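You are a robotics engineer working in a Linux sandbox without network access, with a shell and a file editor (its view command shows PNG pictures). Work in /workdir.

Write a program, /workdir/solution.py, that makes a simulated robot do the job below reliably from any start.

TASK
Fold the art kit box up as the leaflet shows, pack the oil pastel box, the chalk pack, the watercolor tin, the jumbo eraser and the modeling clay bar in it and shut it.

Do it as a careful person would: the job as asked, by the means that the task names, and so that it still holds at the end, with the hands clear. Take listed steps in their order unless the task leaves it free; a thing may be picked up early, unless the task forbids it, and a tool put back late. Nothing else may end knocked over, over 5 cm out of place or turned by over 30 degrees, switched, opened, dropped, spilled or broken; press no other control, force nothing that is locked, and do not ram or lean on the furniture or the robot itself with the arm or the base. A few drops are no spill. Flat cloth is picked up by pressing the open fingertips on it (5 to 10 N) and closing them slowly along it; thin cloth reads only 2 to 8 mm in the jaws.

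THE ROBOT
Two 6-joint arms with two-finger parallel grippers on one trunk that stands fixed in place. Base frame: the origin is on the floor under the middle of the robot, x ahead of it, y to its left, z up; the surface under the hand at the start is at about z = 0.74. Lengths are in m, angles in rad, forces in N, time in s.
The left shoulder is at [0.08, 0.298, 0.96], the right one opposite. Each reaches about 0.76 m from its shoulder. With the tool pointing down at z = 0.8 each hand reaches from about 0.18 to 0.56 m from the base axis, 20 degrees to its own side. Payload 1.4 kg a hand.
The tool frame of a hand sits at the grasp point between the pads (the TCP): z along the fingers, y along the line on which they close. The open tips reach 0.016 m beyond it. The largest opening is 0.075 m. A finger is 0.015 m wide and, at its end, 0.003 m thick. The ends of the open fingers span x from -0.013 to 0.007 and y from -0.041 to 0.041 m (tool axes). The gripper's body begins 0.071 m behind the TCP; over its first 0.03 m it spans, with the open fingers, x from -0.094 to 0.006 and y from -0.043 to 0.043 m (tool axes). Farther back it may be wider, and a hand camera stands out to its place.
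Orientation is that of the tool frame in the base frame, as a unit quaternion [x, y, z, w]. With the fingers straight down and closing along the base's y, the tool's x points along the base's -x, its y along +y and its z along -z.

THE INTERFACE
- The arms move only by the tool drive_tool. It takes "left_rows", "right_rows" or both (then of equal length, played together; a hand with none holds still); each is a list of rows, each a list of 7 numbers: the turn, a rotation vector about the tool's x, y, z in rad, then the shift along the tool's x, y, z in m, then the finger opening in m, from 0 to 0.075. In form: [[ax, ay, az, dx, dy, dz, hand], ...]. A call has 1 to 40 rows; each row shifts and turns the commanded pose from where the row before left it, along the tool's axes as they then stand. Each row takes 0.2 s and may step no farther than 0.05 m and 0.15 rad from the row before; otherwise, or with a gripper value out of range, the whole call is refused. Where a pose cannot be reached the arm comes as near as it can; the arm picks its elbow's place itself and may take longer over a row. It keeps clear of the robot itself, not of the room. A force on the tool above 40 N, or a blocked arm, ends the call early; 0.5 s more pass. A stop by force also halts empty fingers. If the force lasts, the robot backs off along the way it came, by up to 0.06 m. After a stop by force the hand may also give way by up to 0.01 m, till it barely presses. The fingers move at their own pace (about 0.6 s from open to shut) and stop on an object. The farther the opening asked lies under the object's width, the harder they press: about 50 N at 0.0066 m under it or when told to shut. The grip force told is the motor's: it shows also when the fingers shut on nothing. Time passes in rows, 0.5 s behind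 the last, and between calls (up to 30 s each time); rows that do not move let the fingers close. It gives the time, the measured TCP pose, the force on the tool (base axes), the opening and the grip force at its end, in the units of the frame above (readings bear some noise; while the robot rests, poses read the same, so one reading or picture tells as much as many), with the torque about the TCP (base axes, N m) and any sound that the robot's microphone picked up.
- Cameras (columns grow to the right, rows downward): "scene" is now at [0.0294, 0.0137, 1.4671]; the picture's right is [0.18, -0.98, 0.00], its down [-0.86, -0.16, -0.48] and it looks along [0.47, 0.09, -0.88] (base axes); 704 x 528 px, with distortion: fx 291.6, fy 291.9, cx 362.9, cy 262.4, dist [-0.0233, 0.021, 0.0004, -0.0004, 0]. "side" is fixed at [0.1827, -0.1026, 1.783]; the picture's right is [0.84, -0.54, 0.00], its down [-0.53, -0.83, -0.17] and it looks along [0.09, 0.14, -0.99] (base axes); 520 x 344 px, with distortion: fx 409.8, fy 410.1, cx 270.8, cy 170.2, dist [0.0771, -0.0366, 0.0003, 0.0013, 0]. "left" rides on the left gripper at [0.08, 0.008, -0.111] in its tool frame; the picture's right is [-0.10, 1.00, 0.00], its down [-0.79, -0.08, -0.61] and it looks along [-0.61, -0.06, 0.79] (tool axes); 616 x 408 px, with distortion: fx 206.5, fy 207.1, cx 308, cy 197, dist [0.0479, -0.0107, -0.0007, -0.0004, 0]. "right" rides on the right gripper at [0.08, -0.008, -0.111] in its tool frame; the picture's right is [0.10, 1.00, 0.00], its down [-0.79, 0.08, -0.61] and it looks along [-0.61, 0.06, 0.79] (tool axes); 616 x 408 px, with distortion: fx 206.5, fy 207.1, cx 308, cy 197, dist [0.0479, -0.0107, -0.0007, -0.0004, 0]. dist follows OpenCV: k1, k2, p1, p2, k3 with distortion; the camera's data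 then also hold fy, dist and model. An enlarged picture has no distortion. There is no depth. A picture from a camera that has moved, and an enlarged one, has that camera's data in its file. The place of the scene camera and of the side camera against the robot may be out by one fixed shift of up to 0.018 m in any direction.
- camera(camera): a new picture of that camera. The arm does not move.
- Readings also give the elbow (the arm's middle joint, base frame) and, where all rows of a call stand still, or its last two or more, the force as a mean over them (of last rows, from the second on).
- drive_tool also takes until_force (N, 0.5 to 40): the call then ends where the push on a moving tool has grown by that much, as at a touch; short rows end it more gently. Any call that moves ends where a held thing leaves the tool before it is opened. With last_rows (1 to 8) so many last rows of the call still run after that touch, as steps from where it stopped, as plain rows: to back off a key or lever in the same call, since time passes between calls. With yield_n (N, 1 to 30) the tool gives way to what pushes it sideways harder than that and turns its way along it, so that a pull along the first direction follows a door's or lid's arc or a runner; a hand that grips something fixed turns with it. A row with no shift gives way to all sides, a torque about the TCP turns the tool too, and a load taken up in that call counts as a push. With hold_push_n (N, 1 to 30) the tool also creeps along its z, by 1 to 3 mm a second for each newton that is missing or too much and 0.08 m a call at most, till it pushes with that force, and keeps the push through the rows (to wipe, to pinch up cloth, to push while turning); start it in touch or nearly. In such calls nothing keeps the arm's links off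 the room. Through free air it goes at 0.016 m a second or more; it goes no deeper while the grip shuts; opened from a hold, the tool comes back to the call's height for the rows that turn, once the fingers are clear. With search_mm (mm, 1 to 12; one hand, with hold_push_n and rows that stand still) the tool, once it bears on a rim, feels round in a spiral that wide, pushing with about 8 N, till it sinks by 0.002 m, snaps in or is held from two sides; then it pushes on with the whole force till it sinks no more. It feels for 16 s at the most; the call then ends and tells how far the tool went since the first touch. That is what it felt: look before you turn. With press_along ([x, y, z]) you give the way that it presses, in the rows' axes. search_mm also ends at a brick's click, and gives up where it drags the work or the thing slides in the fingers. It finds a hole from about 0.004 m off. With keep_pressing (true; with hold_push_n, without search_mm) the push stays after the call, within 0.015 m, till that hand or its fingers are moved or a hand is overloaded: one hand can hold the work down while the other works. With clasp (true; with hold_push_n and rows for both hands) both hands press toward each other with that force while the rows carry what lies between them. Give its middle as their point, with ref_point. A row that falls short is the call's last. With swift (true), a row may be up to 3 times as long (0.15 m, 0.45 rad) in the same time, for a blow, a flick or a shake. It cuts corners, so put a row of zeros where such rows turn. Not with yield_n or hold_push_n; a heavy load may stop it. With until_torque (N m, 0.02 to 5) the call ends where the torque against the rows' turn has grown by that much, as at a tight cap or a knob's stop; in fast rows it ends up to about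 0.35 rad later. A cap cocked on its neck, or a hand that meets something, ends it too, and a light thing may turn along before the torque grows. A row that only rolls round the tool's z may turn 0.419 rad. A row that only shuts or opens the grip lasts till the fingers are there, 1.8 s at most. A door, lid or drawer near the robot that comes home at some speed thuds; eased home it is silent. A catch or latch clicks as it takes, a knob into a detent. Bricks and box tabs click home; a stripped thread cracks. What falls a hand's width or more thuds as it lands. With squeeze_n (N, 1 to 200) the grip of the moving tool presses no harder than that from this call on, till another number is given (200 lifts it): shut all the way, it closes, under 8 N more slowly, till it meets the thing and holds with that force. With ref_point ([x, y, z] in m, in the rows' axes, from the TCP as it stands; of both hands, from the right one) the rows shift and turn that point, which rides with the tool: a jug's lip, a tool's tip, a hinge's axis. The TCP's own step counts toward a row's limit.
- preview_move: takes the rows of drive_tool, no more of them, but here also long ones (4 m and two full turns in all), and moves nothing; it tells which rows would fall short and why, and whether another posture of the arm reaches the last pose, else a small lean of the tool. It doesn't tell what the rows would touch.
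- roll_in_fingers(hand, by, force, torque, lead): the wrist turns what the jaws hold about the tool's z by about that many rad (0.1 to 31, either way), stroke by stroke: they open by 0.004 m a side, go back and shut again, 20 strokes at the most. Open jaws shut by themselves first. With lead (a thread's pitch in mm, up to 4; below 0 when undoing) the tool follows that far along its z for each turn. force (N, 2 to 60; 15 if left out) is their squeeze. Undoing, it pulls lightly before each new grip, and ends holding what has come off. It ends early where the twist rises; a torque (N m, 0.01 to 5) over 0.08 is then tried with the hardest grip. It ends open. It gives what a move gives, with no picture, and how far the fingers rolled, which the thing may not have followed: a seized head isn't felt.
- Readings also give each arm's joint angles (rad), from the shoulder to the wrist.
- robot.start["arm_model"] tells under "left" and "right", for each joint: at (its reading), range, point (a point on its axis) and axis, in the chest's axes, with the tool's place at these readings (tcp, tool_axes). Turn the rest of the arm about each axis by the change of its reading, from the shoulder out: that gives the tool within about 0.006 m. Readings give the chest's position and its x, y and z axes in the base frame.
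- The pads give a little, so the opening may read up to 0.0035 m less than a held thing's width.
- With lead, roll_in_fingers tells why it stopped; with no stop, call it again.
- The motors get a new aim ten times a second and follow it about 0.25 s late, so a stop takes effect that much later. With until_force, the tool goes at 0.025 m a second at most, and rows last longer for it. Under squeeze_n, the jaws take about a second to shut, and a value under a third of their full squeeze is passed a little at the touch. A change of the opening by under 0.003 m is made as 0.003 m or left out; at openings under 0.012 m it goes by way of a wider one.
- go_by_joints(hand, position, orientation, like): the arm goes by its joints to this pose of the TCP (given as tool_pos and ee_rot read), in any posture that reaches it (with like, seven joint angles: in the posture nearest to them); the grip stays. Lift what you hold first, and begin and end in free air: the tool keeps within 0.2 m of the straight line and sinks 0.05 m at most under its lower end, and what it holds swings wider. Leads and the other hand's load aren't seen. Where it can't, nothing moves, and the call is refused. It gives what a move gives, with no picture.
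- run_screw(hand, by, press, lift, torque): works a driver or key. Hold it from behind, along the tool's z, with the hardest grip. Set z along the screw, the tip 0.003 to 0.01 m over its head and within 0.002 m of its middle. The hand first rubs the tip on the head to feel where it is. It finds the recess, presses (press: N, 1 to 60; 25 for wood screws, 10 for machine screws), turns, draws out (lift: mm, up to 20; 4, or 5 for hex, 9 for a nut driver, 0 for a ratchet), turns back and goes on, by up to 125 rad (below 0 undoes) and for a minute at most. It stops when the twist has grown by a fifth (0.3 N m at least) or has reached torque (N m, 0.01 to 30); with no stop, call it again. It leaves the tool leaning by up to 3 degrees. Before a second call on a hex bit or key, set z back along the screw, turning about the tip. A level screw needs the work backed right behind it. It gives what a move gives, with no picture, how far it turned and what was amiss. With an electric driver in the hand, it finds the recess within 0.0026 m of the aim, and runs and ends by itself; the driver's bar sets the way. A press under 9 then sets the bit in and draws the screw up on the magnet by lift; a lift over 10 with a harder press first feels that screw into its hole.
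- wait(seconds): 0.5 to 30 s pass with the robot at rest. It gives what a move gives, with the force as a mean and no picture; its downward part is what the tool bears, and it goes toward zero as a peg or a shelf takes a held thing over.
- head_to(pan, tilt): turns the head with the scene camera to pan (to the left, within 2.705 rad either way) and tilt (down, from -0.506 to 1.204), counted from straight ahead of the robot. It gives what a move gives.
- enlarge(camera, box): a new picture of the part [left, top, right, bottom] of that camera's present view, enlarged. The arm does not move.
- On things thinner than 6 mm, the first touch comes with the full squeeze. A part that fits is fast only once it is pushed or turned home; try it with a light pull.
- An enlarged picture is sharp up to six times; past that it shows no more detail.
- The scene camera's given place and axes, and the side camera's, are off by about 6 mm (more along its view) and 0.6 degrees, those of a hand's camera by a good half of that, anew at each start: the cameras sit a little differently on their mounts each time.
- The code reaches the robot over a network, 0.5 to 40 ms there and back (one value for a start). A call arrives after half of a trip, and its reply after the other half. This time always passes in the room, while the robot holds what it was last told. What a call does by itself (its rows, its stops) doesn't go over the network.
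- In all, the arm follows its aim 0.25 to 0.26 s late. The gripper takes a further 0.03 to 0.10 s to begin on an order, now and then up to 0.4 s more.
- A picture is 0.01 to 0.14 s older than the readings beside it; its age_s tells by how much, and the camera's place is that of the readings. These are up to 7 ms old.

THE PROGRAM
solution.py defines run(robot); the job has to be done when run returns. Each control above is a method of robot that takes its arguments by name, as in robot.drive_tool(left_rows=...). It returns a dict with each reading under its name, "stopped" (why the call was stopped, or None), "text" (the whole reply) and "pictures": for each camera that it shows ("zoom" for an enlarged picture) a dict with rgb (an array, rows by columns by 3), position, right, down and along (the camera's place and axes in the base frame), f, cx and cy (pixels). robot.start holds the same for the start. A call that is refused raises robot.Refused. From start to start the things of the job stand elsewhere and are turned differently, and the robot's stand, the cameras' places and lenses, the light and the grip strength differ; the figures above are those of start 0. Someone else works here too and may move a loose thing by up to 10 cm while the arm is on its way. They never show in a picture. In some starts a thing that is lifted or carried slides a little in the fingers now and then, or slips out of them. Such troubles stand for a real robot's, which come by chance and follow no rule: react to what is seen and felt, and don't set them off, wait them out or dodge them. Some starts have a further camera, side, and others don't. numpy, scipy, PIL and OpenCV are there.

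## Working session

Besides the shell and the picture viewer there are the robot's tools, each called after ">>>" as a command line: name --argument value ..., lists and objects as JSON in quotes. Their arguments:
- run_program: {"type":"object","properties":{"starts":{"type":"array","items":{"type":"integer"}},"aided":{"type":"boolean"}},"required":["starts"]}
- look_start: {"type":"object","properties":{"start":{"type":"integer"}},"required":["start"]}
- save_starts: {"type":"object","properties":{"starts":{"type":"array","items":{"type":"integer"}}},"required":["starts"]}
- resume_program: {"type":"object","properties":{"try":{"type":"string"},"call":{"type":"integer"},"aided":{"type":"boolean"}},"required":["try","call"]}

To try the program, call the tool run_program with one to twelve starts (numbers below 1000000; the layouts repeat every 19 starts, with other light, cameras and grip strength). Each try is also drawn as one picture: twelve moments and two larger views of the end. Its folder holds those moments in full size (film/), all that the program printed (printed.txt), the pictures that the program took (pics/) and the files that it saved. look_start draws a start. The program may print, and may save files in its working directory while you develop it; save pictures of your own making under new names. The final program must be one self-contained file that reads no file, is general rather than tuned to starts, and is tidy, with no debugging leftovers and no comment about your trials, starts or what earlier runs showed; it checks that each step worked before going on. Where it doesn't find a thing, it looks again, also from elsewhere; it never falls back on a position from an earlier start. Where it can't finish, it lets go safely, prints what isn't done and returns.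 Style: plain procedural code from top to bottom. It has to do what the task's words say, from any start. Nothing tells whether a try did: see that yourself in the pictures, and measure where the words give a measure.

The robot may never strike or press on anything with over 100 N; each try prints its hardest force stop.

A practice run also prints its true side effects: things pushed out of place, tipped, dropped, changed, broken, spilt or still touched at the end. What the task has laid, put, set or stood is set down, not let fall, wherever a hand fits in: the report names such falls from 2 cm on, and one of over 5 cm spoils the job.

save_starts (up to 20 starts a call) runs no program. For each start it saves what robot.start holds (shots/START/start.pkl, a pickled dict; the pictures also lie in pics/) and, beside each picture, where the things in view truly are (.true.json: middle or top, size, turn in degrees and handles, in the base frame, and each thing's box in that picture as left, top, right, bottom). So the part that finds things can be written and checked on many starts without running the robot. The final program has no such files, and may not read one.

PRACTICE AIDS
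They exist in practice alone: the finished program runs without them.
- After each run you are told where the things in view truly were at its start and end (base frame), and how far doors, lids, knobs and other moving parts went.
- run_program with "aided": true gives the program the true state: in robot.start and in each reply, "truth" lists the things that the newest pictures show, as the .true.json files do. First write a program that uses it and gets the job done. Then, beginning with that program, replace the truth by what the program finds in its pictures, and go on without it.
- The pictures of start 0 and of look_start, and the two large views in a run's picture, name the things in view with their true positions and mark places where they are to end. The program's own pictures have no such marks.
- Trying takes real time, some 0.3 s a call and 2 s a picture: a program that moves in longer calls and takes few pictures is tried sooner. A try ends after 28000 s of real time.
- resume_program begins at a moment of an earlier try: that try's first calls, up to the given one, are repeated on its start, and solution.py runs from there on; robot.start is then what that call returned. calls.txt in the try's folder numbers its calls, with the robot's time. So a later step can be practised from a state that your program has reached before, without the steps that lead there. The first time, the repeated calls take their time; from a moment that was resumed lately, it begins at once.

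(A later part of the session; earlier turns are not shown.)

```bash
cd /workdir; cat src/g_main.py; cat src/d_see.py
```

```text
# ---------------------------------------------------------------- the job

FOLDING_PLACE, PACKING_PLACE = (0.405, -0.1, -8), (0.42, -0.08, -26)      # where the arms reach best: x, y, degrees
TIME_ALLOWED = 1500


def fold(least, planner, place):
    """Work on these creases till each is seen to keep its least angle."""
    moves = 0
    for tries_left in range(9 + 3 * len(least), -1, -1):
        names = [name for name in least if S['angles'][name] < least[name]]
        if not names:
            return
        if not tries_left or S['reading']['time'] > TIME_ALLOWED:
            raise Trouble('could not fold ' + ', '.join(names))
        before, moved, expected, goal = S['angles'], ['back', 'lid'] * int(S['angles']['lid'] > 9), {}, None
        try:
            plan, goal = best_plan(planner, names, place, moves)
            if goal is None:
                moved += list(plan['after'])
                plan['action'](**plan)
                expected = plan['after']
            else:
                move_box(goal)
        except Trouble:
            let_go()
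        look(moved, expected)
        moves = 0 if goal is None else moves + 1
        if any(S['angles'][name] > before[name] + 3 for name in expected):
            S['failures'] = 0
        elif moves != 1:
            S['failures'] += 1


def pack_supplies():
    """Pack what is not yet in the box, the things within reach first, till all are seen inside."""
    for tries_left in range(12, -1, -1):
        seen = find_supplies(set(SUPPLIES) - S['packed'], True) | find_supplies(S['packed'], False)
        S['packed'] = S['packed'] - set(seen) | set(filter(lies_in_box, seen))
        loose = [name for name in SUPPLIES if name not in S['packed']]
        if not loose:
            return
        if not tries_left or S['reading']['time'] > TIME_ALLOWED:
            raise Trouble('could not pack the ' + ', '.join(loose))
        before, out_of_reach = len(S['packed']), []
        try:
            for name in filter(seen.__contains__, sorted(loose, key=S['missed'].__contains__)):
                try:
                    pack(name)
                except NoPosture:
                    out_of_reach.append(name)
            if out_of_reach:
                bring_in_reach(min(out_of_reach, key=lambda name: abs(S['supplies'][name][0, 3] - 0.4)))
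        except Trouble:
            let_go()
        S['failures'] = 0 if len(S['packed']) > before else S['failures'] + 0.5
        look()


def shut_box():
    """Shut the lid, and see that it is still shut a while later."""
    fold({'lid': 74}, plan_shut, PACKING_PLACE)
    call('wait', seconds=8)
    look(['back', 'lid'])
    fold({'lid': 74}, plan_shut, PACKING_PLACE)


STEPS = [
    ('find the blank', calibrate),
    ('find the supplies', find_supplies, SUPPLIES, False),
    ('fold the sides up', fold, {'far': 76, 'near': 76}, plan_side, FOLDING_PLACE),
    ('fold the ears in', fold, dict.fromkeys(('far front', 'near back', 'near front', 'far back'), 55), plan_ear, FOLDING_PLACE),
    ('fold the front wall over and latch it', fold, {'inner': 80}, plan_front, FOLDING_PLACE),
    ('lift the lid', fold, {'back': 13}, plan_back, FOLDING_PLACE),
    ('fold the back wall up', fold, {'back': 34}, plan_back, PACKING_PLACE),
    ('fold the wings in', fold, {'far wing': 84, 'near wing': 84}, plan_wing, PACKING_PLACE),
    ('fold the flap in', fold, {'flap': 48}, plan_flap, PACKING_PLACE),
    ('pack the supplies', pack_supplies),
    ('shut the box', shut_box)]


def run(robot):
    begin(robot)
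    for k, (_, action, *arguments) in enumerate(STEPS):
        try:
            action(*arguments)
        except Trouble as trouble:
            print(f'Stopped: {trouble}. Not done: ' + '; '.join(step[0] for step in STEPS[k:]) + '.')
            let_go()
            with suppress(Trouble):
                park()
            return
    print('The box is folded, packed and shut.')

# ---------------------------------------------------------------- seeing
# A view is an enlarged picture with the true pose of its camera ('eye'). The box is found in views by
# laying its edges over them. What is fitted is a row of numbers; several rows are tried at once.

CREASES = list(PANELS)[1:]
LATCHED = dict.fromkeys(('far', 'near', 'far front', 'near front', 'front'), 90) | dict(top=82, inner=97)


def nudge(x):
    """Poses for rows of six numbers: a turn in degrees and a shift in mm."""
    R = Rotation.from_rotvec(np.radians(x[..., :3]).reshape(-1, 3)).as_matrix()
    return pose(R.reshape(x.shape[:-1] + (3, 3)), x[..., 3:] / 1000)


def slid(T, x):
    """The pose T, slid over the table by rows of three numbers: u and v in mm and a turn in degrees."""
    return T @ pose(turn(2, np.radians(x[..., 2])), x[..., :3] * [0.001, 0.001, 0])


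def grid(*ranges):
    return np.stack(np.meshgrid(*ranges, indexing='ij'), -1).reshape(-1, len(ranges))


def span(reach, step):
    return np.arange(-reach, reach + step / 2, step)


def camera_pose(picture):
    R = Rotation.from_matrix(np.column_stack([picture[k] for k in ('right', 'down', 'along')]))
    return pose(R.as_matrix(), picture['position'])


def pixels(view, points, eye):
    """Where points of the room lie in a view, as column and row."""
    rays = carry(np.linalg.inv(eye), points)
    return rays[..., :2] / np.maximum(rays[..., 2:], 0.01) * view['f'] + [view['cx'], view['cy']]


def take_view(camera, points):
    """A picture of the part of a camera's field that holds these points of the room."""
    whole = S['lens'][camera]
    eye = true_pose(camera) @ S['mount'][camera] if camera in HANDS else S['mount'][camera]
    size, spots = whole['size'], pixels(whole, points, eye)
    low = np.clip(spots.min(0) - 8, 0, size * 0.8)
    high = np.clip(spots.max(0) + 8, low + size * 0.2, size)
    view = dict(call('enlarge', camera=camera, box=[int(n) for n in (*low, *high)])['pictures']['zoom'], camera=camera, eye=eye)
    view['light'] = np.log(view['rgb'].mean(2, dtype=np.float32) + 20)
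    view['scale'] = view['f'] / np.linalg.norm(np.mean(points, 0) - eye[:3, 3]) / 1000      # pixels for a mm
    if camera in HANDS:
        view['joints'] = joints_under_load(camera)
    return view


def in_picture(view, spots):
    """Which of these pixels are in the view and not hidden by the camera's own gripper."""
    x, y = np.moveaxis((spots - [view['cx'], view['cy']]) / view['f'], -1, 0)
    free = (np.abs(x) > np.minimum(0.2 + y, 0.65)) | (view['camera'] not in HANDS)
    return free & ((spots > 3) & (spots < np.array(view['light'].shape[::-1]) - 3)).all(-1)


def sample(image, spots):
    x, y = np.moveaxis(np.clip(spots - 0.5, 0, np.array(image.shape[::-1]) - 1), -1, 0)
    return map_coordinates(image, [y, x], order=1)


def frames_for(angles):
    """The panels' frames, stacked, for rows of crease angles."""
    frames = panel_frames(dict(zip(CREASES, np.moveaxis(angles, -1, 0))))
    return np.stack(np.broadcast_arrays(*frames.values()), -3)


def eye_over_panels(box, frames, eye):
    """The camera's place against each panel, as if that lay flat in the blank."""
    return carry(np.linalg.inv(frames), 1000 * carry(np.linalg.inv(box), eye[..., :3, 3])[..., None, :])


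def rim_in_sight(box, frames, eye, chosen):
    """Which of the chosen rim points are seen on the box's outline, and which on a cut edge before another panel."""
    eyes = eye_over_panels(box, frames, eye) - CARD / 2 * Z
    inner = eyes[..., 2] > 0
    own, beyond = RIM_PANEL[chosen], RIM_BEYOND[chosen]
    seen, backed = (beyond < 0) | (inner[..., own] != inner[..., beyond]), False
    points = carry(frames[..., own, :, :], RIM[chosen])
    for k in range(len(PANELS)):
        flat = (points - frames[..., k, None, :3, 3]) @ frames[..., k, :3, :3] - CARD / 2 * Z
        e = eyes[..., k, None, :]
        share = flat[..., 2] / (flat[..., 2] - e[..., 2] + 1e-9)
        in_line = (own != k) & (beyond != k) & (share < 1) & (panel_at(flat + share[..., None] * (e - flat)) == k)
        seen, backed = seen & ~(in_line & (share > 0.003)), backed | in_line & (share < -0.003)
    return seen & ~backed, seen & backed & (beyond < 0)


def rim_pixels(view, box, frames, eye, chosen):
    """Where the chosen rim points lie in a view, on the faces toward the camera, and the way out across the edge."""
    own = RIM_PANEL[chosen]
    inner = eye_over_panels(box, frames, eye)[..., own, 2:] > CARD / 2
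    face = RIM[chosen] + np.where(inner, 0.5, -0.5) * CARD * Z
    eye = (np.linalg.inv(box) @ eye)[..., None, :, :]
    spots, ahead = (pixels(view, carry(frames[..., own, :, :], p) / 1000, eye)
                    for p in (face, face + np.cross(Z, RIM_OUT[chosen])))
    return spots, unit((ahead - spots)[..., ::-1] * [-1, 1] + 1e-9) * np.where(inner, 1, -1)


def contrast(view, spots, ways, blur):
    """How well (1 at most) the picture gets darker across these edge points, within about `blur` mm."""
    sigma = max(blur * view['scale'], 0.8)
    if blur not in view:
        view[blur] = cv2.GaussianBlur(view['light'], (0, 0), sigma * 0.7)
    step = sample(view[blur], spots - sigma * ways) - sample(view[blur], spots + sigma * ways)
    return np.clip(step / 0.25, -0.4, 1)


def streak(view, spots, ways, blur):
    """How well (1 at most) a line of any shade runs through these points, within about `blur` mm."""
    shades = [sample(view['light'], spots + k * max(blur, 3) * view['scale'] * ways) for k in np.linspace(-1, 1, 7)]
    return np.minimum(np.abs(np.diff(shades, axis=0)).sum(0) / 0.6, 1)


def support(view, box, angles, eye, blur, chosen):
    """How well a view bears out each of these boxes, sets of angles or camera poses."""
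    frames = frames_for(angles)
    outer, inner = rim_in_sight(box.reshape(-1, 4, 4).mean(0), frames, eye.reshape(-1, 4, 4).mean(0), chosen)
    ever = (outer | inner).reshape(-1, len(chosen)).any(0)
    spots, ways = rim_pixels(view, box, frames, eye, chosen[ever])
    marks = (contrast(view, spots, ways, blur) - 0.3) * outer[..., ever]
    if inner.any():
        marks += (streak(view, spots, ways, blur) - 0.4) * inner[..., ever]
    return (marks * in_picture(view, spots)).sum(-1)


def best_of(rows, score):
    return rows[np.concatenate([score(part) for part in np.array_split(rows, len(rows) // 1000 + 1)]).argmax()]


def edge_misses(view, spots, ways, reach):
    """How far (pixels) beyond these points the picture's edge lies, and whether there is one within `reach` mm."""
    reach = max(reach * view['scale'], 2)
    steps = np.linspace(-reach, reach, 33)
    drop = sum(side * sample(view['light'], spots[:, None] + (steps[:, None] - side * 0.8) * ways[:, None]
                             + aside * ways[:, None, ::-1] * [1, -1]) for side in (1, -1) for aside in (-1.5, 0, 1.5)) / 3
    best = (np.minimum(drop, 0.3 + drop / 3) * np.exp(-(steps / reach) ** 2)).argmax(1)
    weight = np.maximum(drop, 0) ** 2 * (np.abs(steps - steps[best, None]) < 1.2)
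    return weight @ steps / (weight.sum(1) + 1e-9), drop[np.arange(len(best)), best] > 0.05


def settle(views, model, x, mean, spread, reaches):
    """Change x till the edges of model(x) = (box, angles, eyes) lie on those in the views."""
    for reach in reaches:
        box, angles, eyes = model(x + np.r_[[0 * x], np.diag(spread) / 100])
        frames, slopes, misses = frames_for(angles), [], []
        for view, eye in zip(views, eyes):
            seen = np.flatnonzero(rim_in_sight(box[0], frames.reshape(-1, len(PANELS), 4, 4)[0], eye[0], np.arange(len(RIM)))[0])
            spots, ways = rim_pixels(view, box, frames, eye, seen)
            miss, found = edge_misses(view, spots[0], ways[0], reach)
            found &= in_picture(view, spots[0])
            slopes.append(100 * ((spots[1:] - spots[0]) * ways[0]).sum(-1).T[found] / view['scale'])
            misses.append(miss[found] / view['scale'])
        slopes, misses, change = np.concatenate(slopes), np.concatenate(misses), 0 * x
        for tolerance in np.array([1, 0.5, 0.25, 0.2]) * reach:
            weighted = slopes.T / (1 + ((misses - slopes @ change) / tolerance) ** 2) / 4
            change = np.linalg.solve(weighted @ slopes + np.eye(len(x)), weighted @ misses + (mean - x) / spread)
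        x = x + change * spread
    return x


def box_points(*states):
    """Points of the room that the box spans, as it stands and with these other angles."""
    return in_room(np.concatenate([carry(frames_for(angle_row(**state))[RIM_PANEL], RIM) for state in ({}, *states)]))


def angle_row(**other):
    return np.array([(S['angles'] | other)[name] for name in CREASES], float)


def table_view():
    return take_view('scene', grid([0.17, 0.75], [-0.62, 0.42], [S['box'][2, 3]]))


def search_box(views, reach, degrees, names=()):
    """Look for the box within so many mm and degrees of where it was; what hangs on these creases counts less."""
    shaken = frames_for(angle_row() + 10 * np.isin(CREASES, names)) - frames_for(angle_row())
    unsure = np.abs(shaken).max((1, 2))[RIM_PANEL] > 0
    for blur, every, rows in ((9, 4, grid(span(reach, 12), span(reach, 12), span(degrees, 4))),
                              (3, 2, grid(span(12, 3), span(12, 3), span(4, 1)))):
        chosen = np.flatnonzero(np.arange(len(RIM)) % (every * (1 + 3 * unsure)) == 0)
        S['box'] = slid(S['box'], best_of(rows, lambda x: sum(
            support(v, slid(S['box'], x), angle_row(), v['eye'], blur, chosen) for v in views)))


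def search_angles(views, names):
    """Try these creases through their ranges, a few at a time, with a liking for the angles that are expected."""
    lid = grid(np.arange(0, 100, 6.), np.arange(0, 196, 3.))
    groups = {('front', 'top', 'inner'): np.r_[grid(np.arange(0, 71, 5.), np.arange(0, 91, 10.), [2]), [[90, 82, 97]]],
              ('back', 'lid'): (lid @ [[1, -1], [0, 1]])[np.abs(lid[:, 1] - lid[:, 0] - 47) < 54]}
    groups |= {(name,): grid(np.arange(-44, 112, 4.)) for name in CREASES if not any(name in group for group in groups)}
    for group in [group for group in groups if set(group) & set(names)]:
        now = angle_row()
        rows = np.tile(now, (len(groups[group]) + 1, 1))
        rows[1:, [CREASES.index(name) for name in group]] = groups[group]
        every = 1 + int(np.log10(len(rows)) - 1)
        best = best_of(rows, lambda rows: -np.abs(rows - now).sum(1) / 10 + every * sum(
            support(v, S['box'], rows, v['eye'], 1 + 1.5 * every, np.arange(0, len(RIM), every)) for v in views))
        S['angles'] = S['angles'] | dict(zip(CREASES, best))


def refine_box(views, names):
    """Fit the box's place and angles closely, and the hand cameras' poses with them, which are returned."""
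    def model(x):
        return slid(S['box'], x), x[:, 3:17], [view['eye'] @ nudge(x[:, 17 + 6 * k:23 + 6 * k]) for k, view in enumerate(views)]

    mean = np.r_[0, 0, 0, angle_row(), np.zeros(6 * len(views))]
    creases = np.where(np.isin(CREASES, names), 4, np.where(np.abs(angle_row()) < 0.5, 0.05, 1))
    spread = np.r_[10, 10, 3, creases, [0.05] * 3, [0.3] * 3, ([0.2] * 3 + [1.2] * 3) * len(HANDS)]
    box, angles, eyes = model(settle(views, model, mean, mean, spread, (7, 5, 3.5, 2.5))[None])
    S['box'], S['angles'] = box[0], S['angles'] | dict(zip(CREASES, angles[0]))
    return [eye[0] for eye in eyes]


def match(views, eyes):
    """The share of the box's outline along which the views show a change of colour."""
    frames, found = frames_for(angle_row()), []
    for view, eye in zip(views, eyes):
        outline = np.flatnonzero(rim_in_sight(S['box'], frames, eye, np.arange(len(RIM)))[0])
        spots, ways = rim_pixels(view, S['box'], frames, eye, outline)
        sigma = max(2 * view['scale'], 0.8)
        colours = cv2.split(cv2.GaussianBlur(np.log(view['rgb'].astype(np.float32) + 20), (0, 0), 0.7 * sigma))
        steps = [sample(colour, spots - sigma * ways) - sample(colour, spots + sigma * ways) for colour in colours]
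        found += list(np.abs(steps).max(0)[in_picture(view, spots)] > 0.09)
    return sum(found) / max(len(found), 250)


def locate(views, names, shifted):
    """Find the box in the views of the head and of the parked hands."""
    if shifted:
        search_box(views, 24, 8, names)
    search_angles(views, names)
    eyes = refine_box(views, names)
    skew = {view['camera']: S['skew'][view['camera']] @ np.linalg.inv(view['eye']) @ eye for view, eye in zip(views[1:], eyes[1:])}
    return dict(match=match(views, eyes), box=S['box'], angles=S['angles'], skew=skew)


def box_views(points):
    views = [take_view(camera, np.r_[points - 0.02, points + 0.02]) for camera in ('scene', *HANDS)]
    return views[:1] + [dict(view, eye=view['eye'] @ S['skew'][view['camera']]) for view in views[1:]]


def find_box(names, expected):
    """Seek the box where and as it should be, then all over the table."""
    fixed = LATCHED if S['angles']['inner'] > 80 else {}
    box, old, views = S['box'], S['angles'] | fixed, box_views(box_points(expected))
    fits = []
    for angles, reach in [(old | expected, 24), (old | expected, 0), (old | expected, 144)] + [(old, 144)] * bool(expected):
        S.update(box=box, angles=angles)
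        if reach > 100:
            search_box([table_view(), *views[1:]], reach, 44, names)
            moved = distance(S['box'], box)[0] > 0.02
            fit = locate(box_views(box_points(old, expected)) if moved else views, [name for name in CREASES if name not in fixed], True)
        else:
            fit = locate(views, names, reach > 0)
        fits.append((fit['match'] - 0.04 * (reach > 100), fit))
        if fits[-1][0] > 0.86:
            break
    rating, fit = max(fits, key=lambda fit: fit[0])
    S.update(fit if rating > 0.7 else dict(box=box, angles=old))
    return rating > 0.7


def look(names=(), expected={}):
    """From the parked hands and the head, see where the box is and how far these creases are folded.
    If it is not found, the hands look again from higher up."""
    park()
    for height in (0.35, 0.42, 0):
        if find_box(names, expected):
            return
        with suppress(Trouble):
            travel({h: aloft(h, parked(h), TABLE + height) for h in HANDS})
    raise Trouble('the box is not to be seen')


def find_leaflet(view):
    """The leaflet's foot is the straight line beyond the blank that is bright behind and dark in front."""
    def steps(rows, ys):
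        foot = carry(slid(S['box'], rows)[:, None], grid([0], ys, [0.005]))
        spots = pixels(view, foot, view['eye'])
        return contrast(view, spots, np.array([0, 1]), 6) * in_picture(view, spots) * (panel_at(in_box(foot + 0.008 * U)) < 0)

    turned = np.degrees(np.arctan2(S['box'][1, 0], S['box'][0, 0]))
    rows = grid(np.arange(130, 400, 3.), [0], span(40, 2))
    rows = np.c_[heading(rows[:, 2:] - turned)[:, :2] * rows[:, :1], rows[:, 2] - turned]
    row = best_of(rows, lambda rows: steps(rows, span(0.25, 0.01)).sum(1))
    ys = span(0.5, 0.01)
    middle = ys[np.convolve(steps(row[None], ys)[0], np.ones(int(100 * LEAFLET_WIDTH)), 'same').argmax()]
    S['leaflet'] = slid(S['box'], row) @ pose(np.eye(3), middle * V)


# ---------------------------------------------------------------- calibrating

def view_stops(hand, tips, points, count):
    """Unlike postures, with the fingertips at one of these places, from which a hand's camera sees the points."""
    tilts = [-Z] + [swing(t, -Z, heading(a)) for t in (18, 36) for a in range(0, 360, 45)]
    R = np.array([axes(z, heading(a)) for z in tilts for a in range(0, 360, 30)])
    T = pose(R, tips[:, None] - R @ TIP).reshape(-1, 4, 4)
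    q = joints_for(hand, T)
    c = balls(hand, q, 0)
    rays = carry(np.linalg.inv(T @ S['mount'][hand])[:, None], points)
    x, y = np.moveaxis(rays[..., :2] / np.maximum(rays[..., 2:], 0.01), -1, 0)
    sight = ((np.abs(x) < 1.4) & (y > -0.9) & (np.abs(x) > 0.2 + y) & (y < 0.4)).mean(1)
    sight *= (margin(q) > 0.12) & (room_around(c) > 0.045) & (c[..., 2] - RADII > TABLE + 0.07).all(1)
    good = sight >= min(0.45, sight.max())
    T, q = T[good], q[good] * [3, 3, 2, 2, 2, 1]
    apart, chosen = cdist(q, q), [sight[good].argmax()]
    while len(chosen) < count:
        chosen.append(apart[chosen].min(0).argmax())
    return [dict(parked(hand), T=T[k]) for k in sorted(chosen, key=lambda k: q[k, 5])]


def fit_calibration(views):
    """Find the joints' errors, the cameras' mounts and the blank's place from these views of the flat blank."""
    def model(x):
        arms = dict(zip(HANDS, np.moveaxis(x[:, 9:45].reshape(-1, 2, 3, 6), 0, 2)))
        mounts = {h: S['mount'][h] @ nudge(arms[h][2]) for h in HANDS} | {'scene': S['mount']['scene'] @ nudge(x[:, 3:9])}
        eyes = []
        for k, view in enumerate(views):
            eye, h = mounts[view['camera']], view['camera']
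            if h in HANDS:
                q = view['joints']
                eye = tool_at(h, q + np.radians(arms[h][0] + arms[h][1] * weight_torques(h, q))) @ eye
            eyes.append(eye @ nudge(x[:, 45 + 6 * k:51 + 6 * k]))
        return slid(S['box'], x), angle_row(), eyes

    mean = np.r_[np.zeros(9), np.tile(np.r_[np.zeros(6), np.degrees(SAG), np.zeros(6)], 2), np.zeros(6 * len(views))]
    arm = [2] * 6 + [0.01, 0.05, 0.05, 0.15, 0.15, 0.1] + [0.35] * 3 + [3] * 3
    spread = np.r_[30, 30, 3, [0.6] * 3, [12] * 3, arm, arm, ([0.06] * 3 + [0.3] * 3) * len(views)]
    x, tries = mean.copy(), grid(span(10, 1.25), span(10, 1.25), span(5, 2.5), [0], [0], span(20, 20))
    for k, eye in enumerate(model(mean[None])[2]):
        if views[k]['camera'] in HANDS:
            x[45 + 6 * k:51 + 6 * k] = best_of(tries, lambda rows: support(
                views[k], S['box'], angle_row(), eye @ nudge(rows), 5, np.arange(0, len(RIM), 3)))
    x = settle(views, model, x, mean, spread, (12, 12, 8, 6, 4, 3, 2.5, 2.5))
    S['box'], S['mount']['scene'] = slid(S['box'], x), S['mount']['scene'] @ nudge(x[3:9])
    for h, (offset, sag, mount) in zip(HANDS, x[9:45].reshape(2, 3, 6)):
        S['offset'][h], S['sag'][h], S['mount'][h] = np.radians(offset), np.radians(sag), S['mount'][h] @ nudge(mount)


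def calibrate():
    """Find the flat blank and the leaflet, and learn from the blank how the arms and cameras truly stand."""
    park()
    call('head_to', pan=-0.15, tilt=1.12)
    S['mount']['scene'] = camera_pose(call('camera', camera='scene')['pictures']['scene'])
    for _ in range(3):
        table = table_view()
        search_box([table], 240, 60)
        find_leaflet(table)
        views = [take_view(camera, box_points()) for camera in ('scene', *HANDS)]
        for hand in HANDS:
            for p in view_stops(hand, in_room(grid([-100, 0, 90], [-220, -110, 0, 110], [90, 150])), box_points()[RIM_BEYOND < 0][::8], 9):
                with suppress(Trouble):
                    travel({hand: p})
                    views.append(take_view(hand, box_points()))
            park()
        before, table = S['box'], table_view()
        search_box([table], 144, 44)
        if np.all(np.array(distance(before, S['box'])) < [0.007, 0.04]):
            break
    fit_calibration(views)
    find_leaflet(dict(table, eye=S['mount']['scene']))
    for h in HANDS:
        S['aim'][h]['T'] = true_pose(h)
    S['first x'] = S['box'][0, 3]


def begin(robot):
    S.update(robot=robot, reading=robot.start, told={}, aim={}, slip={}, box=pose(np.eye(3), [0.42, -0.12, TABLE]),
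             angles=dict.fromkeys(PANELS, 0), offset=dict.fromkeys(HANDS, np.zeros(6)), sag=dict.fromkeys(HANDS, SAG),
             floor=dict.fromkeys(HANDS, 0), skew=dict.fromkeys(HANDS, np.eye(4)), supplies={}, mat={}, packed=set(), missed=set(), failures=0, adrift=True, dice=np.random.default_rng(0))
    S['lens'] = {camera: dict(f=p['f'], cx=p['cx'], cy=p['cy'], size=np.array(p['rgb'].shape[1::-1]))
                 for camera, p in robot.start['pictures'].items()}
    S['mount'] = {h: np.linalg.inv(read_pose(h)) @ camera_pose(robot.start['pictures'][h]) for h in HANDS}
    for h in HANDS:
        start_from_reading(h)
```

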